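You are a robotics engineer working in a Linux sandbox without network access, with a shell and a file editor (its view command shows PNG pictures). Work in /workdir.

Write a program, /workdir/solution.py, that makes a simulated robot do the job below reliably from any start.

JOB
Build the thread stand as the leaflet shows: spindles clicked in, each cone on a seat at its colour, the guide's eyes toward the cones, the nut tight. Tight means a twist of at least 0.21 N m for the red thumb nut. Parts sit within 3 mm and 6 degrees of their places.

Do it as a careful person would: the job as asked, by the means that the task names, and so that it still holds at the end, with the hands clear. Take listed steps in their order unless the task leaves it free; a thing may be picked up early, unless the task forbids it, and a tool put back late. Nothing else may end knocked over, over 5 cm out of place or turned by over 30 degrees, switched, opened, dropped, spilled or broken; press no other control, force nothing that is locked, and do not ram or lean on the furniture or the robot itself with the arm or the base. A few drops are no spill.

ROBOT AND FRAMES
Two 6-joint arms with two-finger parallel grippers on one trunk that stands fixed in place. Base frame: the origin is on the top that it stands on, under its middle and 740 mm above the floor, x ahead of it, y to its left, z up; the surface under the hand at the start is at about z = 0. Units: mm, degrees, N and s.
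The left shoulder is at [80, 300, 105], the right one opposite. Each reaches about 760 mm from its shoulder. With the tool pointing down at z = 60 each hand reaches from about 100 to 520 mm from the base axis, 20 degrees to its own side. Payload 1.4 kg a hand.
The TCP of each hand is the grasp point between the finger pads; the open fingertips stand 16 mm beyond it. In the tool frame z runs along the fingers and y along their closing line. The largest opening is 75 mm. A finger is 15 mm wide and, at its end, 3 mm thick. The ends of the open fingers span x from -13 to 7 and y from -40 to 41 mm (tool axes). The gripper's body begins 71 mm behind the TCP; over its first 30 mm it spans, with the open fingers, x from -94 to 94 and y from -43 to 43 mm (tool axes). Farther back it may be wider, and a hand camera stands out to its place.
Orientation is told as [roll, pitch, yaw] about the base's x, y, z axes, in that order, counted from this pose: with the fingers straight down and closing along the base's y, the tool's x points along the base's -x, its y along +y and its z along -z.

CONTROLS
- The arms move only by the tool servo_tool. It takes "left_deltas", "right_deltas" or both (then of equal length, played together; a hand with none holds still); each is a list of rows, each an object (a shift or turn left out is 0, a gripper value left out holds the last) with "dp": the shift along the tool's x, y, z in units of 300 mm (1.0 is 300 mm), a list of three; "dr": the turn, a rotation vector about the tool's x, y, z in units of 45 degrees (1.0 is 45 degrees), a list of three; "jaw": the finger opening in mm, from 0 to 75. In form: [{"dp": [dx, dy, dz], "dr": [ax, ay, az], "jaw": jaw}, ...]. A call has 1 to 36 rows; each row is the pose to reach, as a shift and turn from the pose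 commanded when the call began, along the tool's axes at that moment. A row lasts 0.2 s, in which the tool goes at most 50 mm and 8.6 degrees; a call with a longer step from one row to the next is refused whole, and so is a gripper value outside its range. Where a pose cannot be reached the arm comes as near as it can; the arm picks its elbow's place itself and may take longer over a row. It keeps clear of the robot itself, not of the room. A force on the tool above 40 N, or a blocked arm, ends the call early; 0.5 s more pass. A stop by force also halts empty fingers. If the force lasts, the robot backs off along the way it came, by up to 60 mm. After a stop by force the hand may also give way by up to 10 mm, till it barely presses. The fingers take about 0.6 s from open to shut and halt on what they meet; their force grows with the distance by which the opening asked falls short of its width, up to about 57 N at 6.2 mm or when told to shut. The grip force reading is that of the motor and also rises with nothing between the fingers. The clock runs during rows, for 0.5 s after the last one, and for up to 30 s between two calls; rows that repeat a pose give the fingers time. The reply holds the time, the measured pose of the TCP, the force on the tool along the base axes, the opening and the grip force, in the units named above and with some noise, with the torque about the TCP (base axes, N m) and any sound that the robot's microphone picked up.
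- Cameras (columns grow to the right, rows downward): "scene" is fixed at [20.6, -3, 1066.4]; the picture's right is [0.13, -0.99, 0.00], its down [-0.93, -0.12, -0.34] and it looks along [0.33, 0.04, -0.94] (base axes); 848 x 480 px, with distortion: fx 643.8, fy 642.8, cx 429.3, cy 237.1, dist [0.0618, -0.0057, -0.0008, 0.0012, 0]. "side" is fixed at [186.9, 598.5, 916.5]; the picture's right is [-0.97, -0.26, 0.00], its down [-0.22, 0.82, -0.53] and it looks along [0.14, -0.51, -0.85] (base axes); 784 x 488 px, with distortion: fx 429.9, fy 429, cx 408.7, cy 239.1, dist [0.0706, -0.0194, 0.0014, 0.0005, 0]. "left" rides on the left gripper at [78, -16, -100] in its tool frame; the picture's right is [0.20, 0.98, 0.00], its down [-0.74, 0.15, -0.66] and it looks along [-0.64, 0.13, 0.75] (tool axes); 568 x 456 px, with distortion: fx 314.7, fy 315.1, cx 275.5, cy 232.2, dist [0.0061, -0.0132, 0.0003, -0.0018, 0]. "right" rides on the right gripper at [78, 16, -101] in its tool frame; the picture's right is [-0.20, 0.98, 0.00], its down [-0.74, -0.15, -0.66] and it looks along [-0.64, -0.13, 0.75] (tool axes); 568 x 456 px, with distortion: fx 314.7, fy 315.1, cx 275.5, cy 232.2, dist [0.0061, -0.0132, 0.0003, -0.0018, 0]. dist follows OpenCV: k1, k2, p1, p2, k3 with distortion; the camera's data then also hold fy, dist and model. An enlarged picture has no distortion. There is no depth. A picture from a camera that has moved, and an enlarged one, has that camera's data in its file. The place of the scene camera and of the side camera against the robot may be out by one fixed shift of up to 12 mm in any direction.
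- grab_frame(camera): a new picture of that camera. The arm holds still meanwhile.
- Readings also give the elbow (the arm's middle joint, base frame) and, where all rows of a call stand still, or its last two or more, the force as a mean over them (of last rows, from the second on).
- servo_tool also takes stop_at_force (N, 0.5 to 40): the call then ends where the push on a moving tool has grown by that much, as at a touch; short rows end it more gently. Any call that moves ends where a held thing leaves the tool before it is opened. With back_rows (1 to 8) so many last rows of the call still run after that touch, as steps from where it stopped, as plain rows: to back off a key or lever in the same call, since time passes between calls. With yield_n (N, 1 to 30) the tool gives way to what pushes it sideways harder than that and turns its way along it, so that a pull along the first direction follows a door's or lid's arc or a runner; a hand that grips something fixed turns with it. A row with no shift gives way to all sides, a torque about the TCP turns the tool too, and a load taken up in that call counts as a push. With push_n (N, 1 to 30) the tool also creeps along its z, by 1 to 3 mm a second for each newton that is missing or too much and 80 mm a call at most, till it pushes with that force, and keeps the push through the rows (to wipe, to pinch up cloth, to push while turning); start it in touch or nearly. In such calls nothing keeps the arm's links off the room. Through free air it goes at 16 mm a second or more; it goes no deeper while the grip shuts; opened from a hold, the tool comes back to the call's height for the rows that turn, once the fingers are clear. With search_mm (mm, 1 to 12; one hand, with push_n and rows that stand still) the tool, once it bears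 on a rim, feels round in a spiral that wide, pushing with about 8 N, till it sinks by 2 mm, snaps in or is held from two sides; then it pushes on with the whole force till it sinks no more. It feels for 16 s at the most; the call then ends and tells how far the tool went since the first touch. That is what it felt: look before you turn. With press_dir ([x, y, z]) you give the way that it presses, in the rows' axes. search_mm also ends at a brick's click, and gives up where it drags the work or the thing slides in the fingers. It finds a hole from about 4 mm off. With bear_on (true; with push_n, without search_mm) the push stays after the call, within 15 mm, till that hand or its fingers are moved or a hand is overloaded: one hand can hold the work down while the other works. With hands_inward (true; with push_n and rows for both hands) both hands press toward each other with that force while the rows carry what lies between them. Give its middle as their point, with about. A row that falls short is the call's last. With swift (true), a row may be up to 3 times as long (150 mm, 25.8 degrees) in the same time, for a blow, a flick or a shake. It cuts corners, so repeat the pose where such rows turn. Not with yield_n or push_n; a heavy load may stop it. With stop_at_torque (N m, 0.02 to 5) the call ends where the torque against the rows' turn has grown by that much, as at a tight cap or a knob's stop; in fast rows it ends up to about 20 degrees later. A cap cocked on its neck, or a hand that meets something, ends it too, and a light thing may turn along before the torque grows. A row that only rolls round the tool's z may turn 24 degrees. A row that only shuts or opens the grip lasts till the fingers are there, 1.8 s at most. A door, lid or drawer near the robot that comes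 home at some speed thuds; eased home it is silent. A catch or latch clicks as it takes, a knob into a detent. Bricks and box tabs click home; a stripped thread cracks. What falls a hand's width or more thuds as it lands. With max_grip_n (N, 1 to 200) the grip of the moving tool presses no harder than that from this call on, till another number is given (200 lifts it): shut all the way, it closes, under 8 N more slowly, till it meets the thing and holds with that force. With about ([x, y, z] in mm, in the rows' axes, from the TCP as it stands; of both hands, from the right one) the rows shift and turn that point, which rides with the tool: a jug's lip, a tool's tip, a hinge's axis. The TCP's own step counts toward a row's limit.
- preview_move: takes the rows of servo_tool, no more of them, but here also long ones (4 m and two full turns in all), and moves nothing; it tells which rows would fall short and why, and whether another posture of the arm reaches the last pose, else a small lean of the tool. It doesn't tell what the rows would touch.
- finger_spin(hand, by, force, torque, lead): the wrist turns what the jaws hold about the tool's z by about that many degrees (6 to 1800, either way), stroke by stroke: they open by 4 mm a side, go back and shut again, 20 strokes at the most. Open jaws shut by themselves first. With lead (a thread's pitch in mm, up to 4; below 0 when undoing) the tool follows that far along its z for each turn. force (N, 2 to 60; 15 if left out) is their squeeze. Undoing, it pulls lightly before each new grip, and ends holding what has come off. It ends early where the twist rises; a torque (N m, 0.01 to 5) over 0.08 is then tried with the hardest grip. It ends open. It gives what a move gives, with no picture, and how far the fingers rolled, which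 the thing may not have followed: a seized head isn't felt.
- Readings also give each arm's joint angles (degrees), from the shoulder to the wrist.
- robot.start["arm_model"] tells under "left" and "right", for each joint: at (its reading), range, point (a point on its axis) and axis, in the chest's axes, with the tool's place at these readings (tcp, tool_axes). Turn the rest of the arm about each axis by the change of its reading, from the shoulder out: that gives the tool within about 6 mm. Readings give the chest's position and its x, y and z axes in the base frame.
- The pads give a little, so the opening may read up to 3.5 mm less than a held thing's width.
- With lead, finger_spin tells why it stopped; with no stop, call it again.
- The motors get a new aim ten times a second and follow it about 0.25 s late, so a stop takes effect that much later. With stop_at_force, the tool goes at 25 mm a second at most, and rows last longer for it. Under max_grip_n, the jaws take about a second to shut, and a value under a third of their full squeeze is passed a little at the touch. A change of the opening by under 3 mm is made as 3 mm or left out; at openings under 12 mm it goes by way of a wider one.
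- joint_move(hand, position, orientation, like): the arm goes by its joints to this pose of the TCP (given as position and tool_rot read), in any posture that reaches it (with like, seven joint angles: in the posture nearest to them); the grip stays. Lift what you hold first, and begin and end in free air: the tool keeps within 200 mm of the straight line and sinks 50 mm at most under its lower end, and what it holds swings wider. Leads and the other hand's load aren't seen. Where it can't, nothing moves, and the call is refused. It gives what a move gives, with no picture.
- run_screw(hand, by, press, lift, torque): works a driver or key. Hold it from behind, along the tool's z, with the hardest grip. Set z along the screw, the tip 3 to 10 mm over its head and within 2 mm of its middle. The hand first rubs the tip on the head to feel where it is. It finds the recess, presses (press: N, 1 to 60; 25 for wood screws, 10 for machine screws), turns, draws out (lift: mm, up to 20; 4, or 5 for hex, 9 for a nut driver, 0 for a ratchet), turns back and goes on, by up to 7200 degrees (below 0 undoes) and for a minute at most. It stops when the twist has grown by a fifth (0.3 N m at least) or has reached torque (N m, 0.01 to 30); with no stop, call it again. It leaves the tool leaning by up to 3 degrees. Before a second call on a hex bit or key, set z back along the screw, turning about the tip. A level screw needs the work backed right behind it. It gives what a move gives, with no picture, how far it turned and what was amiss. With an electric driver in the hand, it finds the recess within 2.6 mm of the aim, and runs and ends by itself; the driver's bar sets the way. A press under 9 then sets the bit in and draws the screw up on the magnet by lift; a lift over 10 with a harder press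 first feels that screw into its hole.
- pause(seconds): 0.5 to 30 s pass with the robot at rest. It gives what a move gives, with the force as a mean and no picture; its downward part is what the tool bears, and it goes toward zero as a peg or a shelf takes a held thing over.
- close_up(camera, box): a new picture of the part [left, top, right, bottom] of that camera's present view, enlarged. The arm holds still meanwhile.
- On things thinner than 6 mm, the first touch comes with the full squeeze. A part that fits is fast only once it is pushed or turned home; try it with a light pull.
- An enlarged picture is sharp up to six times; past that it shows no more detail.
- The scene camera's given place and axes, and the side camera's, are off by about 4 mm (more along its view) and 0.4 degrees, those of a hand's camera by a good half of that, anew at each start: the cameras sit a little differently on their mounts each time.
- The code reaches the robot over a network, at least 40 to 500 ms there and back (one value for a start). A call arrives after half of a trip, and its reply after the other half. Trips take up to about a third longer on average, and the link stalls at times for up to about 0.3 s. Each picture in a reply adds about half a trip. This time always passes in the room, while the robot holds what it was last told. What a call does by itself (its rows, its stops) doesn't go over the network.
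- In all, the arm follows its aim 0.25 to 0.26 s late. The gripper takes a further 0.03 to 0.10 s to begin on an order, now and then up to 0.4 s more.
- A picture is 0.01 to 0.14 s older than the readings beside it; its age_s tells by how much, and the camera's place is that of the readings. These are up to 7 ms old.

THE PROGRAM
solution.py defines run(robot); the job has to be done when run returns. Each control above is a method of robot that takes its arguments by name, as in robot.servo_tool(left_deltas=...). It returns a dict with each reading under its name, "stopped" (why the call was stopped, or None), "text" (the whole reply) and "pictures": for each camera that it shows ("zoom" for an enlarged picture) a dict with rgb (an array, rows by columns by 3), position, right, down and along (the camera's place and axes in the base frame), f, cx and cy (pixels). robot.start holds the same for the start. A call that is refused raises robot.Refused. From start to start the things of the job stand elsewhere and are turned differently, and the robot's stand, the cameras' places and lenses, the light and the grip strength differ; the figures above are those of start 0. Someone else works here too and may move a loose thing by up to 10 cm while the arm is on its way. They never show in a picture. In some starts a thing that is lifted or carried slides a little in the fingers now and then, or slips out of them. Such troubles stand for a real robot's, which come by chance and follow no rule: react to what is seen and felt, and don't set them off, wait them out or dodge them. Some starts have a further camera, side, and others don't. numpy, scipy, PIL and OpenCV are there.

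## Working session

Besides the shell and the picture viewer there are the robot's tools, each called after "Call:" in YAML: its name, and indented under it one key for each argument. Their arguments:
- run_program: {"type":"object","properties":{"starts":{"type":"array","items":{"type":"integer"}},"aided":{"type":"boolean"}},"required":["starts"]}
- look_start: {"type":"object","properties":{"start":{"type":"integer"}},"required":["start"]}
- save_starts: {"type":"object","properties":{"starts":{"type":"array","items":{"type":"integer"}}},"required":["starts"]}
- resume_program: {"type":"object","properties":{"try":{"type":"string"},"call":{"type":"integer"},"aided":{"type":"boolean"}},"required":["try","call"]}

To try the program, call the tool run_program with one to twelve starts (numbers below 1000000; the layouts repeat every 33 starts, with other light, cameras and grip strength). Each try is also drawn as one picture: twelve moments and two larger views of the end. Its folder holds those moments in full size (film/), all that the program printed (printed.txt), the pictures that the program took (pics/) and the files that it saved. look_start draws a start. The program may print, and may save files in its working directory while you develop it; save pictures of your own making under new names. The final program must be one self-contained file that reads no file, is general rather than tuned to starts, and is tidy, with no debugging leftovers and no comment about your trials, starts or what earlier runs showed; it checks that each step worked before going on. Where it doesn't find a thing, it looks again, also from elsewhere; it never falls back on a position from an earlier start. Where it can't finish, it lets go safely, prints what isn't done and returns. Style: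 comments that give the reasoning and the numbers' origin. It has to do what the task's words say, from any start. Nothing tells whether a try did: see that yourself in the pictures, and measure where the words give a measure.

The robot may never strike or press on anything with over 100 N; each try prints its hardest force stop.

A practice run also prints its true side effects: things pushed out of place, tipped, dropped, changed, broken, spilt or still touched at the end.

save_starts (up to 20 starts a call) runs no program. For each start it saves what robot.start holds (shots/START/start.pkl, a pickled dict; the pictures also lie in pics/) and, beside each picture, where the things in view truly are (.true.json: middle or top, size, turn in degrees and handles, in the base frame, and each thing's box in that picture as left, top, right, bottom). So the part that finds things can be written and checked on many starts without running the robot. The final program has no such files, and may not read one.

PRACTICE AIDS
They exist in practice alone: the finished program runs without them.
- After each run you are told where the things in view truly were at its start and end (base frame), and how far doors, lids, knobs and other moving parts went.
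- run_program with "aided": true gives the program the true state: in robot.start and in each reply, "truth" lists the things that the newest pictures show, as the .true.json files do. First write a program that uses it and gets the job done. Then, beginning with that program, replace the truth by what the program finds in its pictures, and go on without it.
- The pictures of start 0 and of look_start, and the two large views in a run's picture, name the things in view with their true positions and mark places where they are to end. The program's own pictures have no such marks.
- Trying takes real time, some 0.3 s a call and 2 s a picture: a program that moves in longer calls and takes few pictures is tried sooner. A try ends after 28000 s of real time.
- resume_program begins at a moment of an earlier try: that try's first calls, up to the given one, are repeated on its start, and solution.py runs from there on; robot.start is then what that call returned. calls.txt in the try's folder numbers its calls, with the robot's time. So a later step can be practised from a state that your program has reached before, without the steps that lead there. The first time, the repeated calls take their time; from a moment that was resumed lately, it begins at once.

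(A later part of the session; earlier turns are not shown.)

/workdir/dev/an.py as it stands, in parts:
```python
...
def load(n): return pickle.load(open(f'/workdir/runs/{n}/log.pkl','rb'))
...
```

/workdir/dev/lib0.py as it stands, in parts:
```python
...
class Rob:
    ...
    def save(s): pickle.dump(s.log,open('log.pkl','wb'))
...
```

Call:
run_program:
  starts: [274,267,291,273]

```text
start 274: the program ran to its end; ended at 1599 s after 753 calls; force stops 0; side effects: none; picture: runs/047_start274/film.png
truly, at the start (base frame, mm): thread stand base middle [246.0, 100.0, 20.0], turned 4.0 degrees; grey cone seat middle [305.0, -143.0, 17.0], turned 67.0 degrees; teal thread cone middle [186.0, 454.0, 50.0], turned 7.0 degrees; grey cone seat middle [269.0, -240.0, 17.0], turned 160.0 degrees; pink thread cone middle [347.0, 243.0, 50.0], turned 61.0 degrees; grey cone seat middle [141.0, -366.0, 17.0], turned -11.0 degrees; yellow thread cone middle [243.0, 290.0, 50.0], turned 10.0 degrees; grey cone seat middle [392.0, -87.0, 17.0], turned -96.0 degrees; purple thread cone middle [370.0, 366.0, 50.0], turned 148.0 degrees; grey cone seat middle [409.0, -236.0, 17.0], turned 118.0 degrees; black thread cone middle [308.0, 483.0, 50.0], turned 82.0 degrees; square mast middle [485.0, -315.0, 104.0], turned -90.0 degrees; thread guide bar middle [511.0, 431.0, 19.0], turned 97.0 degrees; steel spindle middle [485.0, -105.0, 57.0], turned 90.0 degrees; steel spindle middle [485.0, -147.0, 57.0], turned 90.0 degrees; steel spindle middle [485.0, -189.0, 57.0], turned 90.0 degrees
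truly, at the end (base frame, mm): thread stand base middle [246.0, 100.0, 20.0], turned 4.0 degrees; grey cone seat middle [175.0, 74.0, 38.0], turned 102.0 degrees; teal thread cone middle [104.0, 69.0, 75.0], turned -140.0 degrees; grey cone seat middle [318.0, 84.0, 38.0], turned -152.0 degrees; pink thread cone middle [174.0, 75.0, 75.0], turned 0.0 degrees; yellow thread cone middle [246.0, 80.0, 75.0], turned -41.0 degrees; grey cone seat middle [247.0, 79.0, 38.0], turned -44.0 degrees; purple thread cone middle [318.0, 85.0, 75.0], turned 100.0 degrees; grey cone seat middle [390.0, 89.0, 38.0], turned 135.0 degrees; black thread cone middle [389.0, 89.0, 75.0], turned 13.0 degrees; square mast middle [243.0, 140.0, 103.0], turned 3.0 degrees; thread guide bar middle [244.0, 127.0, 177.0], turned 2.0 degrees; steel spindle middle [391.0, 88.0, 55.0], turned 80.0 degrees; steel spindle middle [319.0, 83.0, 55.0], turned 80.0 degrees; steel spindle middle [103.0, 68.0, 55.0], turned -131.0 degrees; red thumb nut middle [243.0, 140.0, 191.0], turned -91.0 degrees
The thread stand is built.

start 267: the program ran to its end; ended at 1656 s after 803 calls; force stops 0; side effects: none; picture: runs/047_start267/film.png
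truly, at the start (base frame, mm): thread stand base middle [257.0, -206.0, 20.0], turned 90.0 degrees; grey cone seat middle [186.0, -443.0, 17.0], turned 93.0 degrees; teal thread cone middle [320.0, 325.0, 50.0], turned 137.0 degrees; grey cone seat middle [100.0, -494.0, 17.0], turned -150.0 degrees; pink thread cone middle [355.0, 57.0, 50.0], turned -98.0 degrees; grey cone seat middle [211.0, -647.0, 17.0], turned 125.0 degrees; yellow thread cone middle [148.0, 65.0, 50.0], turned 34.0 degrees; grey cone seat middle [336.0, -450.0, 17.0], turned 168.0 degrees; purple thread cone middle [331.0, 191.0, 50.0], turned -111.0 degrees; grey cone seat middle [425.0, -536.0, 17.0], turned -83.0 degrees; black thread cone middle [258.0, 109.0, 50.0], turned -23.0 degrees; square mast middle [485.0, -615.0, 104.0], turned -90.0 degrees; thread guide bar middle [417.0, -203.0, 6.0], turned 79.0 degrees; steel spindle middle [485.0, -405.0, 57.0], turned 90.0 degrees; steel spindle middle [485.0, -447.0, 57.0], turned 90.0 degrees; steel spindle middle [485.0, -489.0, 57.0], turned 90.0 degrees
truly, at the end (base frame, mm): thread stand base middle [257.0, -206.0, 20.0], turned 90.0 degrees; grey cone seat middle [279.0, -278.0, 38.0], turned 169.0 degrees; teal thread cone middle [277.0, -350.0, 75.0], turned -11.0 degrees; grey cone seat middle [279.0, -61.0, 38.0], turned -29.0 degrees; pink thread cone middle [278.0, -278.0, 75.0], turned -137.0 degrees; grey cone seat middle [279.0, -206.0, 38.0], turned -144.0 degrees; yellow thread cone middle [278.0, -206.0, 75.0], turned 6.0 degrees; grey cone seat middle [278.0, -350.0, 38.0], turned -176.0 degrees; purple thread cone middle [279.0, -132.0, 75.0], turned -155.0 degrees; grey cone seat middle [279.0, -133.0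, 38.0], turned -42.0 degrees; black thread cone middle [278.0, -60.0, 75.0], turned -41.0 degrees; square mast middle [217.0, -206.0, 103.0], turned -92.0 degrees; thread guide bar middle [230.0, -206.0, 177.0], turned 90.0 degrees; steel spindle middle [279.0, -350.0, 55.0], turned 75.0 degrees; steel spindle middle [279.0, -278.0, 55.0], turned 90.0 degrees; steel spindle middle [279.0, -206.0, 55.0], turned 120.0 degrees
The thread stand is built.

start 291: the program ran to its end; ended at 1903 s after 797 calls; force stops 0; side effects: none; picture: runs/047_start291/film.png
truly, at the start (base frame, mm): thread stand base middle [344.0, 21.0, 20.0], turned -87.0 degrees; grey cone seat middle [162.0, -161.0, 17.0], turned -97.0 degrees; teal thread cone middle [136.0, 397.0, 50.0], turned 153.0 degrees; grey cone seat middle [292.0, -376.0, 17.0], turned 71.0 degrees; pink thread cone middle [445.0, 313.0, 50.0], turned -71.0 degrees; grey cone seat middle [298.0, -525.0, 17.0], turned -103.0 degrees; yellow thread cone middle [151.0, 209.0, 50.0], turned 105.0 degrees; grey cone seat middle [304.0, -288.0, 17.0], turned -12.0 degrees; purple thread cone middle [364.0, 372.0, 50.0], turned 161.0 degrees; grey cone seat middle [394.0, -377.0, 17.0], turned 26.0 degrees; black thread cone middle [363.0, 280.0, 50.0], turned 98.0 degrees; square mast middle [485.0, -415.0, 104.0], turned -90.0 degrees; thread guide bar middle [533.0, 159.0, 19.0], turned 89.0 degrees; steel spindle middle [485.0, -205.0, 57.0], turned 90.0 degrees; steel spindle middle [485.0, -247.0, 57.0], turned 90.0 degrees; steel spindle middle [485.0, -289.0, 57.0], turned 90.0 degrees
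truly, at the end (base frame, mm): thread stand base middle [344.0, 21.0, 20.0], turned -87.0 degrees; grey cone seat middle [321.0, 20.0, 38.0], turned -47.0 degrees; teal thread cone middle [312.0, 165.0, 75.0], turned 39.0 degrees; grey cone seat middle [318.0, 92.0, 38.0], turned 145.0 degrees; pink thread cone middle [317.0, 94.0, 75.0], turned -117.0 degrees; grey cone seat middle [329.0, -123.0, 38.0], turned -28.0 degrees; yellow thread cone middle [319.0, 19.0, 75.0], turned 97.0 degrees; grey cone seat middle [325.0, -52.0, 38.0], turned 19.0 degrees; purple thread cone middle [324.0, -51.0, 75.0], turned 85.0 degrees; grey cone seat middle [313.0, 164.0, 38.0], turned 103.0 degrees; black thread cone middle [329.0, -122.0, 75.0], turned 40.0 degrees; square mast middle [383.0, 23.0, 103.0], turned -89.0 degrees; thread guide bar middle [370.0, 23.0, 177.0], turned -88.0 degrees; steel spindle middle [314.0, 164.0, 55.0], turned 153.0 degrees; steel spindle middle [329.0, -124.0, 55.0], turned 78.0 degrees; steel spindle middle [318.0, 92.0, 55.0], turned 168.0 degrees
The thread stand is built.

start 273: the program ran to its end; ended at 1593 s after 819 calls; force stops 0; side effects: none; picture: runs/047_start273/film.png
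truly, at the start (base frame, mm): thread stand base middle [356.0, -167.0, 20.0], turned -99.0 degrees; grey cone seat middle [151.0, -408.0, 17.0], turned 18.0 degrees; teal thread cone middle [139.0, 228.0, 50.0], turned 153.0 degrees; grey cone seat middle [212.0, -533.0, 17.0], turned 152.0 degrees; pink thread cone middle [409.0, 87.0, 50.0], turned 120.0 degrees; grey cone seat middle [210.0, -702.0, 17.0], turned -145.0 degrees; yellow thread cone middle [157.0, -56.0, 50.0], turned 85.0 degrees; grey cone seat middle [347.0, -408.0, 17.0], turned -124.0 degrees; purple thread cone middle [262.0, 69.0, 50.0], turned -160.0 degrees; grey cone seat middle [329.0, -540.0, 17.0], turned 76.0 degrees; black thread cone middle [138.0, 55.0, 50.0], turned -20.0 degrees; square mast middle [485.0, -615.0, 104.0], turned -90.0 degrees; thread guide bar middle [562.0, -79.0, 6.0], turned -92.0 degrees; steel spindle middle [485.0, -405.0, 57.0], turned 90.0 degrees; steel spindle middle [485.0, -447.0, 57.0], turned 90.0 degrees; steel spindle middle [485.0, -489.0, 57.0], turned 90.0 degrees
truly, at the end (base frame, mm): thread stand base middle [356.0, -167.0, 20.0], turned -99.0 degrees; grey cone seat middle [356.0, -22.0, 38.0], turned 22.0 degrees; teal thread cone middle [355.0, -22.0, 75.0], turned 78.0 degrees; grey cone seat middle [334.0, -164.0, 38.0], turned -131.0 degrees; pink thread cone middle [345.0, -94.0, 75.0], turned 108.0 degrees; grey cone seat middle [345.0, -93.0, 38.0], turned -48.0 degrees; yellow thread cone middle [333.0, -164.0, 75.0], turned 68.0 degrees; grey cone seat middle [322.0, -235.0, 38.0], turned -104.0 degrees; purple thread cone middle [323.0, -235.0, 75.0], turned 179.0 degrees; grey cone seat middle [311.0, -306.0, 38.0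], turned 105.0 degrees; black thread cone middle [310.0, -305.0, 75.0], turned -82.0 degrees; square mast middle [396.0, -173.0, 103.0], turned -100.0 degrees; thread guide bar middle [383.0, -171.0, 177.0], turned -100.0 degrees; steel spindle middle [312.0, -306.0, 55.0], turned 111.0 degrees; steel spindle middle [323.0, -235.0, 55.0], turned 111.0 degrees; steel spindle middle [334.0, -164.0, 55.0], turned 126.0 degrees
Trouble: the base is not where it was.
The thread stand is built.
```

```bash
cd /workdir; md5sum solution.py runs/047_start274/solution.py; cp solution.py /tmp/w/final_047.py; for s in 274 267 291 273; do cat runs/047_start$s/printed.txt; done
```

```text
e49ebf7f79ad8b5fb89b11461ecd3b03  solution.py
e49ebf7f79ad8b5fb89b11461ecd3b03  runs/047_start274/solution.py
The thread stand is built.
The thread stand is built.
The thread stand is built.
Trouble: the base is not where it was.
The thread stand is built.
```

View /workdir/runs/047_start291/film.png

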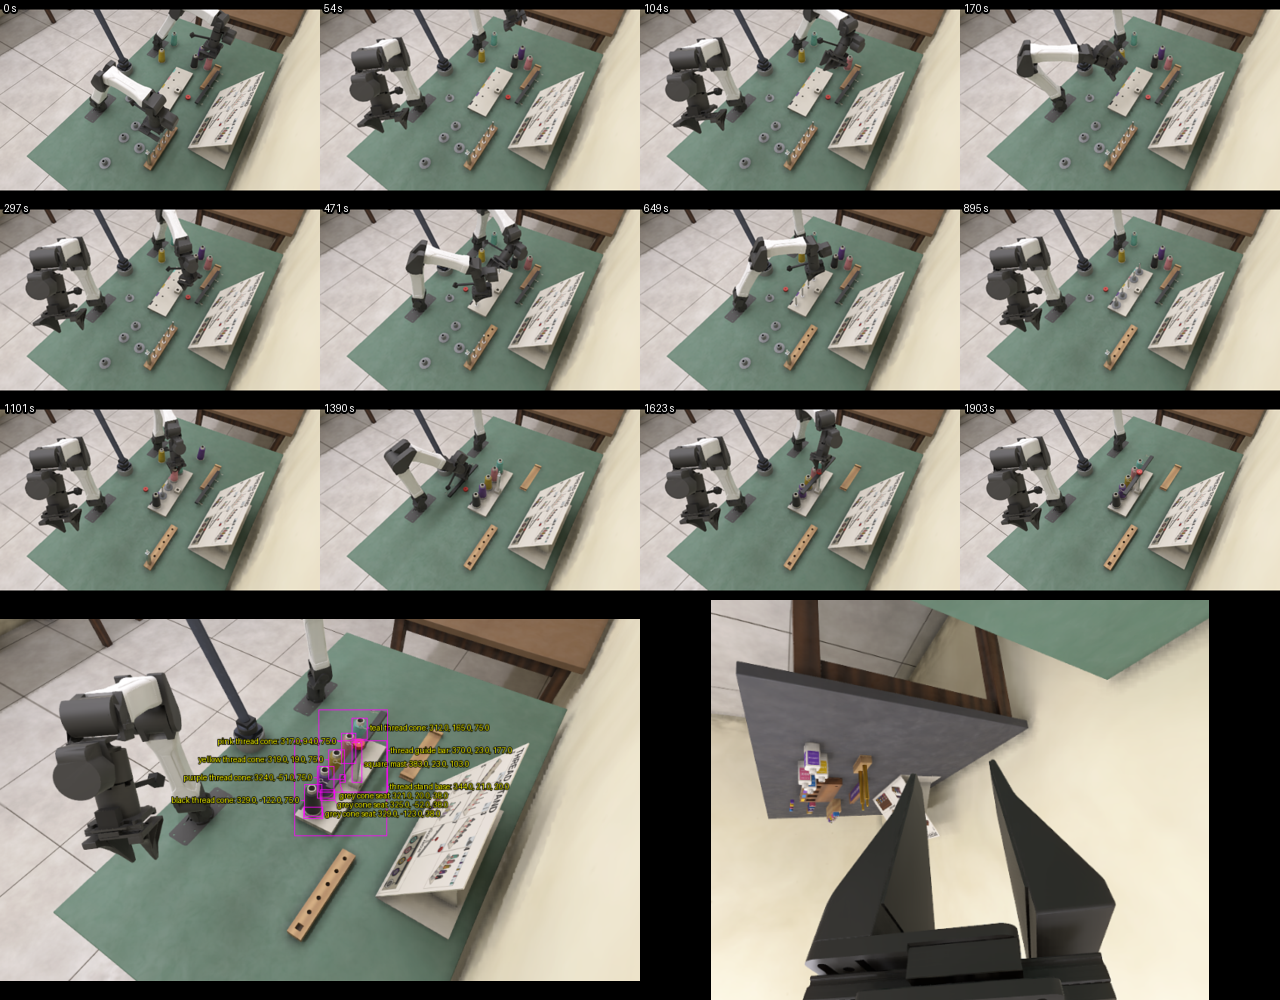

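```bash
cd /workdir; for d in runs/043_* runs/044_* runs/047_*; do echo $d $(stat -c %y $d/solution.py | cut -c12-19) $(stat -c %y $d/film.png | cut -c12-19); done
```

```text
runs/043_start200 05:27:25 00:00:00
runs/043_start205 05:27:41 00:00:00
runs/043_start210 05:27:28 00:00:00
runs/043_start215 05:27:28 00:00:00
runs/043_start221 05:27:28 00:00:00
runs/043_start226 05:27:39 00:00:00
runs/044_start231 06:51:12 00:00:00
runs/044_start235 06:50:56 00:00:00
runs/044_start240 06:50:55 00:00:00
runs/044_start245 06:50:55 00:00:00
runs/044_start250 06:51:10 00:00:00
runs/044_start258 06:50:55 00:00:00
runs/047_start267 09:24:13 00:00:00
runs/047_start273 09:24:13 00:00:00
runs/047_start274 09:24:12 00:00:00
runs/047_start291 09:24:13 00:00:00
```

```bash
cd /workdir; for d in runs/043_start200 runs/044_start258 runs/047_*; do echo $d; stat -c '%n %y %z' $d $d/* | awk '{print $1, substr($3,1,8), substr($6,1,8)}' | tr '\n' ';' | sed "s#$d##g"; echo; done; stat -c '%n %y' /tmp/w/final_043.py runs/045_start94/solution.py runs/046_start75/solution.py; ls -la --time-style=full-iso /tmp/bash_jobs.*/ | tail -8
```

```text
runs/043_start200
 06:10:39 06:10:39;/calls.txt 00:00:00 06:10:39;/film 06:10:39 06:10:39;/film.png 00:00:00 06:10:39;/pics 06:10:09 06:10:09;/printed.txt 06:10:11 06:10:11;/solution.py 05:27:25 05:27:25;
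runs/044_start258
 07:24:00 07:24:00;/calls.txt 00:00:00 07:24:00;/film 07:24:00 07:24:00;/film.png 00:00:00 07:24:00;/pics 07:22:38 07:22:38;/printed.txt 07:23:29 07:23:29;/solution.py 06:50:55 06:50:55;
runs/047_start267
 09:57:25 09:57:25;/calls.txt 00:00:00 09:57:25;/film 09:57:25 09:57:25;/film.png 00:00:00 09:57:25;/pics 09:56:57 09:56:57;/printed.txt 09:56:59 09:56:59;/solution.py 09:24:13 09:24:13;
runs/047_start273
 09:58:17 09:58:17;/calls.txt 00:00:00 09:58:17;/film 09:58:17 09:58:17;/film.png 00:00:00 09:58:17;/pics 09:57:51 09:57:51;/printed.txt 09:57:52 09:57:52;/solution.py 09:24:13 09:24:13;
runs/047_start274
 09:57:20 09:57:20;/calls.txt 00:00:00 09:57:20;/film 09:57:20 09:57:20;/film.png 00:00:00 09:57:20;/pics 09:56:53 09:56:53;/printed.txt 09:56:55 09:56:55;/solution.py 09:24:12 09:24:12;
runs/047_start291
 10:01:52 10:01:52;/calls.txt 00:00:00 10:01:52;/film 10:01:52 10:01:52;/film.png 00:00:00 10:01:52;/pics 10:01:23 10:01:23;/printed.txt 10:01:24 10:01:24;/solution.py 09:24:13 09:24:13;
/tmp/w/final_043.py 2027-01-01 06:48:25.264518378 +0000
runs/045_start94/solution.py 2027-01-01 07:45:49.653165515 +0000
runs/046_start75/solution.py 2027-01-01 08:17:38.350021800 +0000
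total 12
drwx------ 3 agent agent 4096 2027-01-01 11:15:33.093650112 +0000 .
drwxrwxrwt 6 root  root  4096 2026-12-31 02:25:24.417682273 +0000 ..
drwx------ 2 agent agent 4096 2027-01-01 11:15:33.099013940 +0000 36dd25892b34
```

Call:
run_program:
  starts: [263,277,280,285,289,294]

```text
start 263: the program ran to its end; ended at 1690 s after 796 calls; force stops 0; side effects: none; picture: runs/048_start263/film.png
truly, at the start (base frame, mm): thread stand base middle [246.0, -5.0, 20.0], turned 97.0 degrees; grey cone seat middle [160.0, -270.0, 17.0], turned 147.0 degrees; teal thread cone middle [318.0, 427.0, 50.0], turned 26.0 degrees; grey cone seat middle [272.0, -344.0, 17.0], turned 60.0 degrees; pink thread cone middle [372.0, 233.0, 50.0], turned 121.0 degrees; grey cone seat middle [255.0, -447.0, 17.0], turned 67.0 degrees; yellow thread cone middle [76.0, 151.0, 50.0], turned -110.0 degrees; grey cone seat middle [414.0, -257.0, 17.0], turned -148.0 degrees; purple thread cone middle [405.0, 372.0, 50.0], turned 13.0 degrees; grey cone seat middle [397.0, -390.0, 17.0], turned 87.0 degrees; black thread cone middle [213.0, 304.0, 50.0], turned -149.0 degrees; square mast middle [485.0, -415.0, 104.0], turned -90.0 degrees; thread guide bar middle [495.0, 275.0, 20.0], turned 88.0 degrees; steel spindle middle [485.0, -205.0, 57.0], turned 90.0 degrees; steel spindle middle [485.0, -247.0, 57.0], turned 90.0 degrees; steel spindle middle [485.0, -289.0, 57.0], turned 90.0 degrees
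truly, at the end (base frame, mm): thread stand base middle [246.0, -5.0, 20.0], turned 97.0 degrees; grey cone seat middle [258.0, 69.0, 38.0], turned -10.0 degrees; teal thread cone middle [286.0, -143.0, 75.0], turned -61.0 degrees; grey cone seat middle [248.0, 140.0, 38.0], turned 157.0 degrees; pink thread cone middle [277.0, -74.0, 75.0], turned 78.0 degrees; grey cone seat middle [267.0, -2.0, 38.0], turned 136.0 degrees; yellow thread cone middle [266.0, -2.0, 75.0], turned -110.0 degrees; grey cone seat middle [276.0, -73.0, 38.0], turned -126.0 degrees; purple thread cone middle [257.0, 71.0, 75.0], turned -52.0 degrees; grey cone seat middle [286.0, -144.0, 38.0], turned 139.0 degrees; black thread cone middle [248.0, 141.0, 75.0], turned 143.0 degrees; square mast middle [206.0, -11.0, 103.0], turned 6.0 degrees; thread guide bar middle [219.0, -9.0, 177.0], turned 97.0 degrees; steel spindle middle [286.0, -145.0, 55.0], turned 82.0 degrees; steel spindle middle [277.0, -74.0, 55.0], turned 97.0 degrees; steel spindle middle [249.0, 140.0, 55.0], turned 172.0 degrees
Trouble: the pink cone has slipped out of the fingers.
The thread stand is built.

start 277: the program ran to its end; ended at 1587 s after 719 calls; force stops 0; side effects: none; picture: runs/048_start277/film.png
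truly, at the start (base frame, mm): thread stand base middle [270.0, -78.0, 20.0], turned 129.0 degrees; grey cone seat middle [190.0, -373.0, 17.0], turned -73.0 degrees; teal thread cone middle [246.0, 366.0, 50.0], turned -151.0 degrees; grey cone seat middle [276.0, -340.0, 17.0], turned 113.0 degrees; pink thread cone middle [378.0, 152.0, 50.0], turned 95.0 degrees; grey cone seat middle [285.0, -635.0, 17.0], turned 94.0 degrees; yellow thread cone middle [191.0, 160.0, 50.0], turned 7.0 degrees; grey cone seat middle [546.0, -261.0, 17.0], turned -45.0 degrees; purple thread cone middle [389.0, 240.0, 50.0], turned 110.0 degrees; grey cone seat middle [414.0, -423.0, 17.0], turned 66.0 degrees; black thread cone middle [221.0, 243.0, 50.0], turned -160.0 degrees; square mast middle [485.0, -515.0, 104.0], turned -90.0 degrees; thread guide bar middle [487.0, 150.0, 20.0], turned -90.0 degrees; steel spindle middle [485.0, -305.0, 57.0], turned 90.0 degrees; steel spindle middle [485.0, -347.0, 57.0], turned 90.0 degrees; steel spindle middle [485.0, -389.0, 57.0], turned 90.0 degrees
truly, at the end (base frame, mm): thread stand base middle [270.0, -78.0, 20.0], turned 129.0 degrees; grey cone seat middle [286.0, -64.0, 38.0], turned 41.0 degrees; teal thread cone middle [376.0, -175.0, 75.0], turned -151.0 degrees; grey cone seat middle [331.0, -119.0, 38.0], turned 167.0 degrees; pink thread cone middle [331.0, -119.0, 75.0], turned 66.0 degrees; grey cone seat middle [241.0, -7.0, 38.0], turned -154.0 degrees; yellow thread cone middle [285.0, -64.0, 75.0], turned -24.0 degrees; grey cone seat middle [196.0, 49.0, 38.0], turned 42.0 degrees; purple thread cone middle [240.0, -6.0, 75.0], turned 51.0 degrees; grey cone seat middle [377.0, -176.0, 38.0], turned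 72.0 degrees; black thread cone middle [195.0, 50.0, 75.0], turned 127.0 degrees; square mast middle [238.0, -103.0, 103.0], turned -52.0 degrees; thread guide bar middle [249.0, -94.0, 177.0], turned 128.0 degrees; steel spindle middle [377.0, -176.0, 55.0], turned 130.0 degrees; steel spindle middle [332.0, -120.0, 55.0], turned 144.0 degrees; steel spindle middle [287.0, -64.0, 55.0], turned 144.0 degrees
The thread stand is built.

start 280: the program ran to its end; ended at 1730 s after 750 calls; force stops 0; side effects: none; picture: runs/048_start280/film.png
truly, at the start (base frame, mm): thread stand base middle [355.0, -110.0, 20.0], turned 99.0 degrees; grey cone seat middle [209.0, -276.0, 17.0], turned 73.0 degrees; teal thread cone middle [272.0, 400.0, 50.0], turned -85.0 degrees; grey cone seat middle [253.0, -405.0, 17.0], turned -124.0 degrees; pink thread cone middle [313.0, 226.0, 50.0], turned 128.0 degrees; grey cone seat middle [256.0, -524.0, 17.0], turned 74.0 degrees; yellow thread cone middle [168.0, 104.0, 50.0], turned 96.0 degrees; grey cone seat middle [380.0, -366.0, 17.0], turned 38.0 degrees; purple thread cone middle [358.0, 319.0, 50.0], turned -32.0 degrees; grey cone seat middle [419.0, -539.0, 17.0], turned -159.0 degrees; black thread cone middle [164.0, 187.0, 50.0], turned -40.0 degrees; square mast middle [485.0, -515.0, 104.0], turned -90.0 degrees; thread guide bar middle [505.0, 183.0, 20.0], turned 92.0 degrees; steel spindle middle [485.0, -305.0, 57.0], turned 90.0 degrees; steel spindle middle [485.0, -347.0, 57.0], turned 90.0 degrees; steel spindle middle [485.0, -389.0, 57.0], turned 90.0 degrees
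truly, at the end (base frame, mm): thread stand base middle [355.0, -110.0, 20.0], turned 99.0 degrees; grey cone seat middle [354.0, 35.0, 38.0], turned 159.0 degrees; teal thread cone middle [399.0, -247.0, 75.0], turned 137.0 degrees; grey cone seat middle [388.0, -178.0, 38.0], turned -82.0 degrees; pink thread cone middle [387.0, -177.0, 75.0], turned 78.0 degrees; grey cone seat middle [376.0, -107.0, 38.0], turned 144.0 degrees; yellow thread cone middle [375.0, -107.0, 75.0], turned 82.0 degrees; grey cone seat middle [399.0, -249.0, 38.0], turned 60.0 degrees; purple thread cone middle [367.0, -35.0, 75.0], turned -91.0 degrees; grey cone seat middle [366.0, -35.0, 38.0], turned -132.0 degrees; black thread cone middle [353.0, 34.0, 75.0], turned -63.0 degrees; square mast middle [316.0, -117.0, 103.0], turned -82.0 degrees; thread guide bar middle [328.0, -115.0, 177.0], turned 98.0 degrees; steel spindle middle [399.0, -249.0, 55.0], turned 114.0 degrees; steel spindle middle [388.0, -178.0, 55.0], turned 129.0 degrees; steel spindle middle [377.0, -107.0, 55.0], turned 144.0 degrees
The thread stand is built.

start 285: the program ran to its end; ended at 2472 s after 1073 calls; force stops 0; side effects: none; picture: runs/048_start285/film.png
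truly, at the start (base frame, mm): thread stand base middle [218.0, -24.0, 20.0], turned -53.0 degrees; grey cone seat middle [169.0, -293.0, 17.0], turned 33.0 degrees; teal thread cone middle [159.0, 367.0, 50.0], turned 58.0 degrees; grey cone seat middle [166.0, -386.0, 17.0], turned 15.0 degrees; pink thread cone middle [322.0, 239.0, 50.0], turned -67.0 degrees; grey cone seat middle [244.0, -552.0, 17.0], turned 179.0 degrees; yellow thread cone middle [213.0, 201.0, 50.0], turned 89.0 degrees; grey cone seat middle [285.0, -273.0, 17.0], turned 86.0 degrees; purple thread cone middle [308.0, 384.0, 50.0], turned -71.0 degrees; grey cone seat middle [369.0, -457.0, 17.0], turned -49.0 degrees; black thread cone middle [176.0, 282.0, 50.0], turned 83.0 degrees; square mast middle [435.0, -465.0, 104.0], turned -90.0 degrees; thread guide bar middle [493.0, 126.0, 9.0], turned -77.0 degrees; steel spindle middle [435.0, -255.0, 57.0], turned 90.0 degrees; steel spindle middle [435.0, -297.0, 57.0], turned 90.0 degrees; steel spindle middle [435.0, -339.0, 57.0], turned 90.0 degrees
truly, at the end (base frame, mm): thread stand base middle [218.0, -24.0, 20.0], turned -53.0 degrees; grey cone seat middle [114.0, 77.0, 38.0], turned 147.0 degrees; teal thread cone middle [114.0, 78.0, 75.0], turned -84.0 degrees; grey cone seat middle [157.0, 20.0, 38.0], turned 157.0 degrees; pink thread cone middle [158.0, 21.0, 75.0], turned -115.0 degrees; grey cone seat middle [200.0, -37.0, 38.0], turned -71.0 degrees; yellow thread cone middle [199.0, -38.0, 75.0], turned 102.0 degrees; grey cone seat middle [287.0, -151.0, 38.0], turned 122.0 degrees; purple thread cone middle [244.0, -94.0, 75.0], turned -150.0 degrees; grey cone seat middle [244.0, -95.0, 38.0], turned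 18.0 degrees; black thread cone middle [286.0, -151.0, 75.0], turned 7.0 degrees; square mast middle [250.0, 1.0, 103.0], turned -54.0 degrees; thread guide bar middle [239.0, -7.0, 177.0], turned -54.0 degrees; steel spindle middle [288.0, -152.0, 55.0], turned 61.0 degrees; steel spindle middle [244.0, -94.0, 55.0], turned 83.0 degrees; steel spindle middle [200.0, -37.0, 55.0], turned 97.0 degrees
Trouble: some parts are not to be seen.
Trouble: the left camera does not show the base clearly.
Trouble: the spindle has slipped out of the fingers.
The thread stand is built.

start 289: the program ran to its end; ended at 1839 s after 887 calls; force stops 0; side effects: none; picture: runs/048_start289/film.png
truly, at the start (base frame, mm): thread stand base middle [346.0, 26.0, 20.0], turned -84.0 degrees; grey cone seat middle [101.0, -171.0, 17.0], turned 44.0 degrees; teal thread cone middle [263.0, 466.0, 50.0], turned 151.0 degrees; grey cone seat middle [274.0, -330.0, 17.0], turned 93.0 degrees; pink thread cone middle [411.0, 271.0, 50.0], turned -104.0 degrees; grey cone seat middle [187.0, -478.0, 17.0], turned -82.0 degrees; yellow thread cone middle [174.0, 88.0, 50.0], turned -162.0 degrees; grey cone seat middle [396.0, -292.0, 17.0], turned -99.0 degrees; purple thread cone middle [392.0, 370.0, 50.0], turned 140.0 degrees; grey cone seat middle [303.0, -430.0, 17.0], turned -165.0 degrees; black thread cone middle [307.0, 371.0, 50.0], turned -3.0 degrees; square mast middle [485.0, -415.0, 104.0], turned -90.0 degrees; thread guide bar middle [520.0, 49.0, 15.0], turned -70.0 degrees; steel spindle middle [485.0, -205.0, 57.0], turned 90.0 degrees; steel spindle middle [485.0, -247.0, 57.0], turned 90.0 degrees; steel spindle middle [485.0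, -289.0, 57.0], turned 90.0 degrees
truly, at the end (base frame, mm): thread stand base middle [346.0, 26.0, 20.0], turned -84.0 degrees; grey cone seat middle [323.0, 24.0, 38.0], turned 37.0 degrees; teal thread cone middle [306.0, 168.0, 75.0], turned 83.0 degrees; grey cone seat middle [332.0, -47.0, 38.0], turned 129.0 degrees; pink thread cone middle [315.0, 96.0, 75.0], turned -139.0 degrees; grey cone seat middle [315.0, 96.0, 38.0], turned 31.0 degrees; yellow thread cone middle [324.0, 23.0, 75.0], turned -44.0 degrees; grey cone seat middle [340.0, -119.0, 38.0], turned -78.0 degrees; purple thread cone middle [331.0, -46.0, 75.0], turned 47.0 degrees; grey cone seat middle [307.0, 167.0, 38.0], turned -38.0 degrees; black thread cone middle [340.0, -119.0, 75.0], turned -70.0 degrees; square mast middle [385.0, 31.0, 103.0], turned -85.0 degrees; thread guide bar middle [372.0, 29.0, 177.0], turned -84.0 degrees; steel spindle middle [340.0, -119.0, 55.0], turned 81.0 degrees; steel spindle middle [308.0, 167.0, 55.0], turned 156.0 degrees; steel spindle middle [332.0, -48.0, 55.0], turned 141.0 degrees
Trouble: the seat is not where it was.
Trouble: the purple cone has slipped out of the fingers.
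Trouble: the yellow cone has slipped out of the fingers.
The thread stand is built.

start 294: the program ran to its end; ended at 1645 s after 815 calls; force stops 0; side effects: none; picture: runs/048_start294/film.png
truly, at the start (base frame, mm): thread stand base middle [258.0, 32.0, 20.0], turned -15.0 degrees; grey cone seat middle [276.0, -184.0, 17.0], turned 89.0 degrees; teal thread cone middle [276.0, 565.0, 50.0], turned -22.0 degrees; grey cone seat middle [182.0, -241.0, 17.0], turned -166.0 degrees; pink thread cone middle [416.0, 362.0, 50.0], turned -81.0 degrees; grey cone seat middle [155.0, -349.0, 17.0], turned -77.0 degrees; yellow thread cone middle [297.0, 341.0, 50.0], turned -2.0 degrees; grey cone seat middle [378.0, -183.0, 17.0], turned 104.0 degrees; purple thread cone middle [356.0, 519.0, 50.0], turned 177.0 degrees; grey cone seat middle [379.0, -303.0, 17.0], turned 162.0 degrees; black thread cone middle [280.0, 429.0, 50.0], turned 65.0 degrees; square mast middle [485.0, -315.0, 104.0], turned -90.0 degrees; thread guide bar middle [381.0, 228.0, 10.0], turned 14.0 degrees; steel spindle middle [485.0, -105.0, 57.0], turned 90.0 degrees; steel spindle middle [485.0, -147.0, 57.0], turned 90.0 degrees; steel spindle middle [485.0, -189.0, 57.0], turned 90.0 degrees
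truly, at the end (base frame, mm): thread stand base middle [258.0, 32.0, 20.0], turned -15.0 degrees; grey cone seat middle [252.0, 11.0, 38.0], turned 102.0 degrees; teal thread cone middle [113.0, 49.0, 75.0], turned -144.0 degrees; grey cone seat middle [183.0, 29.0, 38.0], turned -135.0 degrees; pink thread cone middle [183.0, 30.0, 75.0], turned -150.0 degrees; grey cone seat middle [113.0, 48.0, 38.0], turned -14.0 degrees; yellow thread cone middle [252.0, 12.0, 75.0], turned -56.0 degrees; grey cone seat middle [322.0, -8.0, 38.0], turned 134.0 degrees; purple thread cone middle [321.0, -6.0, 75.0], turned 102.0 degrees; grey cone seat middle [391.0, -26.0, 38.0], turned -166.0 degrees; black thread cone middle [390.0, -25.0, 75.0], turned -16.0 degrees; square mast middle [268.0, 70.0, 103.0], turned -16.0 degrees; thread guide bar middle [265.0, 58.0, 177.0], turned -16.0 degrees; steel spindle middle [392.0, -27.0, 55.0], turned 62.0 degrees; steel spindle middle [252.0, 10.0, 55.0], turned 105.0 degrees; steel spindle middle [183.0, 29.0, 55.0], turned 121.0 degrees
Trouble: the mast is stuck on its way down.
The thread stand is built.
```

```bash
cd /workdir; md5sum solution.py runs/048_start294/solution.py
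grep -nE "^(HOLES|SOCKET|TIGHT)" solution.py
python3 - <<'E'
import numpy as np
D={274:((246,100,4),[(104,69),(174,75),(246,80),(318,85),(389,89)],(243,140,3),(244,127,2)),
267:((257,-206,90),[(277,-350),(278,-278),(278,-206),(279,-132),(278,-60)],(217,-206,-92),(230,-206,90)),
291:((344,21,-87),[(312,165),(317,94),(319,19),(324,-51),(329,-122)],(383,23,-89),(370,23,-88)),
273:((356,-167,-99),[(355,-22),(345,-94),(333,-164),(323,-235),(310,-305)],(396,-173,-100),(383,-171,-100)),
263:((246,-5,97),[(286,-143),(277,-74),(266,-2),(257,71),(248,141)],(206,-11,6),(219,-9,97)),
277:((270,-78,129),[(376,-175),(331,-119),(285,-64),(240,-6),(195,50)],(238,-103,-52),(249,-94,128)),
280:((355,-110,99),[(399,-247),(387,-177),(375,-107),(367,-35),(353,34)],(316,-117,-82),(328,-115,98)),
285:((218,-24,-53),[(114,78),(158,21),(199,-38),(244,-94),(286,-151)],(250,1,-54),(239,-7,-54)),
289:((346,26,-84),[(306,168),(315,96),(324,23),(331,-46),(340,-119)],(385,31,-85),(372,29,-84)),
294:((258,32,-15),[(113,49),(183,30),(252,12),(321,-6),(390,-25)],(268,70,-16),(265,58,-16))}
for s,(b,c,m,r) in D.items():
    a=np.radians(b[2]);R=np.array([[np.cos(a),np.sin(a)],[-np.sin(a),np.cos(a)]]);f=lambda p:R@(np.array(p[:2])-b[:2])
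    off=[np.linalg.norm(f(p)-(x,-21.5)) for p,x in zip(c,range(-144,145,72))]
    print(s,'cones',np.round(off,1),'mast',f(m).round(1),'bar',f(r).round(1),'bar turn',r[2]-b[2])
E
python3 - <<'E'
from PIL import Image
import glob
runs=sorted(glob.glob('/workdir/runs/04[78]_*'))
o=Image.new('RGB',(1920,1080))
for i,r in enumerate(runs):
    f=sorted(glob.glob(r+'/film/*'))
    if i==0: print(f)
    im=Image.open(r+'/film.png').crop((0,620,640,980)).resize((480,270))
    o.paste(im,(i%4*480,i//4*270))
o.crop((0,0,1920,810)).save('/tmp/w/v.png')
E
```

```text
e49ebf7f79ad8b5fb89b11461ecd3b03  solution.py
e49ebf7f79ad8b5fb89b11461ecd3b03  runs/048_start294/solution.py
282:HOLES = [(72.0 * k, -22.0) for k in range(-2, 3)]
283:SOCKET, SOCKET_TOP = (0.0, 40.0), 40.0
2254:TIGHT = 0.21 + 0.14  # N m: the job's twist, and a margin for what the joints' friction hides
274 cones [0.5 2.2 2.1 1.9 2.2] mast [-0.2 40.1] bar [-0.1 27.1] bar turn -2
267 cones [1.5 0.5 0.5 2.1 2.1] mast [-0. 40.] bar [-0. 27.] bar turn 0
291 cones [3.3 2.8 3.6 2.5 2.2] mast [ 0.  39.1] bar [-0.6 26.1] bar turn -1
273 cones [2.4 1.8 1.8 0.6 2.4] mast [-0.3 40.4] bar [-0.3 27.3] bar turn -1
263 cones [2.6 0.9 1.4 2.5 1.8] mast [-1.1 40.4] bar [-0.7 27.3] bar turn 0
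277 cones [1.9 1.8 1.8 2.9 2.8] mast [ 0.7 40.6] bar [ 0.8 26.4] bar turn -1
280 cones [1.9 0.9 1.3 2.1 1.7] mast [-0.8 39.6] bar [-0.7 27.4] bar turn -1
285 cones [0.2 0.7 2.1 0.5 1.8] mast [-0.7 40.6] bar [-0.9 27. ] bar turn -1
289 cones [3.7 2.2 1.  2.2 0.6] mast [-0.9 39.3] bar [-0.3 26.2] bar turn 0
294 cones [0.6 0.2 0.9 1.7 1.8] mast [-0.2 39.3] bar [ 0.  26.9] bar turn -1
['/workdir/runs/047_start267/film/00_0s.png', '/workdir/runs/047_start267/film/01_46s.png', '/workdir/runs/047_start267/film/02_90s.png', '/workdir/runs/047_start267/film/03_172s.png', '/workdir/runs/047_start267/film/04_274s.png', '/workdir/runs/047_start267/film/05_395s.png', '/workdir/runs/047_start267/film/06_599s.png', '/workdir/runs/047_start267/film/07_779s.png', '/workdir/runs/047_start267/film/08_960s.png', '/workdir/runs/047_start267/film/09_1184s.png', '/workdir/runs/047_start267/film/10_1387s.png', '/workdir/runs/047_start267/film/11_1656s.png']
```

View /tmp/w/v.png

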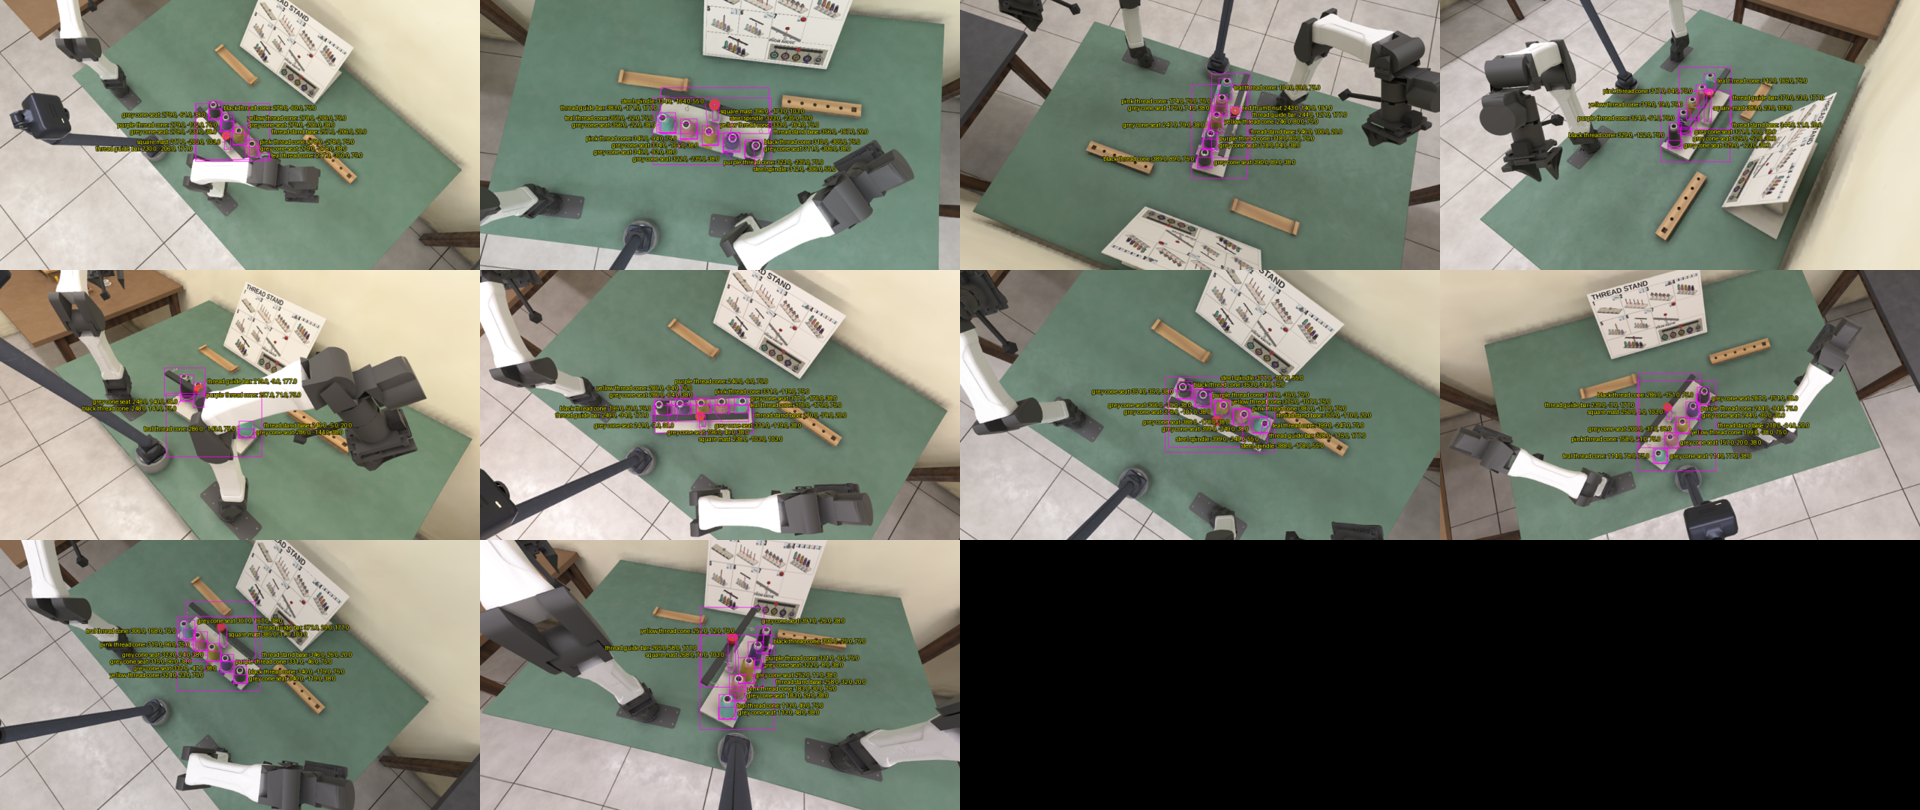

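```bash
cd /workdir; python3 - <<'E'
import json,glob
for s in (27,25):
    f=sorted(glob.glob(f'shots/{s}/pics/*scene*.true.json'))[0]
    d=json.load(open(f)); d=d if isinstance(d,list) else d.get('things',d)
    print([x for x in d if 'base' in str(x.get('name',x))][:1])
E
ls runs/047_start291 runs/047_start291/pics | head -20; ls runs/047_start291/pics | wc -l
python3 - <<'E'
import numpy as np
from scipy.optimize import linprog
# base (x,y,yaw); rigid parts: (base-frame xy, reported xy, play); cones
H=[(72.*k,-22.) for k in range(-2,3)]
D={291:((344,21,-87),{0:(314,164),4:(329,-124),1:(318,92)},[(313,164),(318,92),(321,20),(325,-52),(329,-123)],[(312,165),(317,94),(319,19),(324,-51),(329,-122)]),
289:((346,26,-84),{4:(340,-119),0:(308,167),3:(332,-48)},[(307,167),(315,96),(323,24),(332,-47),(340,-119)],[(306,168),(315,96),(324,23),(331,-46),(340,-119)]),
277:((270,-78,129),{0:(377,-176),1:(332,-120),2:(287,-64)},[(377,-176),(331,-119),(286,-64),(241,-7),(196,49)],[(376,-175),(331,-119),(285,-64),(240,-6),(195,50)])}
rng=np.random.default_rng(0)
for s,(b,sp,se,c) in D.items():
    P=np.array(b)+rng.uniform(-.5,.5,(400000,3)); a=np.radians(P[:,2])
    hole=lambda k:np.c_[P[:,0]+np.cos(a)*H[k][0]-np.sin(a)*H[k][1],P[:,1]+np.sin(a)*H[k][0]+np.cos(a)*H[k][1]]
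    ok=np.all([(np.abs(hole(k)-p)<=.55).all(1) for k,p in sp.items()],0)
    print(s,ok.sum(),P[ok].mean(0).round(2))
    for k in range(5):
        d=np.linalg.norm(hole(k)[ok]-(np.array(c[k])+rng.uniform(-.5,.5,(ok.sum(),2))),axis=1)
        print('   cone',k,d.mean().round(1),np.percentile(d,[2,98]).round(1),'P(>3)',(d>3).mean().round(2))
E
```

```text
[{'name': 'thread stand base', 'centre': [344.0, 21.0, 20.0], 'size': [364.0, 120.0, 40.0], 'yaw': -87.0, 'tilt': 0, 'foot_top_z': [0.0, 40.0], 'box': [319, 206, 468, 287]}]
[{'name': 'thread stand base', 'centre': [346.0, 26.0, 20.0], 'size': [364.0, 120.0, 40.0], 'yaw': -84.0, 'tilt': 0, 'foot_top_z': [0.0, 40.0], 'box': [350, 172, 472, 312]}]
runs/047_start291:
calls.txt
film
film.png
pics
printed.txt
solution.py

runs/047_start291/pics:
000_left.json
000_left.png
000_right.json
000_right.png
000_scene.json
000_scene.png
000_side.json
000_side.png
009_scene.json
009_scene.png
010_side.json
326
291 30258 [343.67  21.14 -87.02]
   cone 0 2.5 [1.8 3.2] P(>3) 0.11
   cone 1 2.3 [1.6 3. ] P(>3) 0.02
   cone 2 2.9 [2.3 3.5] P(>3) 0.4
   cone 3 1.7 [1.1 2.4] P(>3) 0.0
   cone 4 1.9 [1.2 2.5] P(>3) 0.0
289 40264 [345.89  26.25 -83.64]
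   cone 0 2.4 [1.6 3.1] P(>3) 0.04
   cone 1 1.3 [0.6 1.9] P(>3) 0.0
   cone 2 0.9 [0.3 1.5] P(>3) 0.0
   cone 3 2.0 [1.4 2.7] P(>3) 0.0
   cone 4 0.5 [0.1 1.1] P(>3) 0.0
277 73640 [269.8  -77.82 128.83]
   cone 0 1.8 [1.1 2.4] P(>3) 0.0
   cone 1 1.6 [0.9 2.3] P(>3) 0.0
   cone 2 2.0 [1.3 2.7] P(>3) 0.0
   cone 3 2.7 [2.  3.4] P(>3) 0.2
   cone 4 2.6 [1.8 3.3] P(>3) 0.12
```

```bash
cd /workdir; md5sum solution.py; grep -nE "open\(|pickle|note\(|checkpoint|traceback|truth|\.save\(|imwrite" solution.py | head; grep -niE "#.*(trial|run [0-9]|start [0-9]|layout|earlier|TODO|debug)" solution.py | head; grep -n "print(" solution.py
```

```text
e49ebf7f79ad8b5fb89b11461ecd3b03  solution.py
2573:            print(f"Trouble: {trouble}.")
2752:        print("The thread stand is built.")
2754:        print(f"Giving up, as {trouble}. Not done: {', '.join(undone)}.")
```

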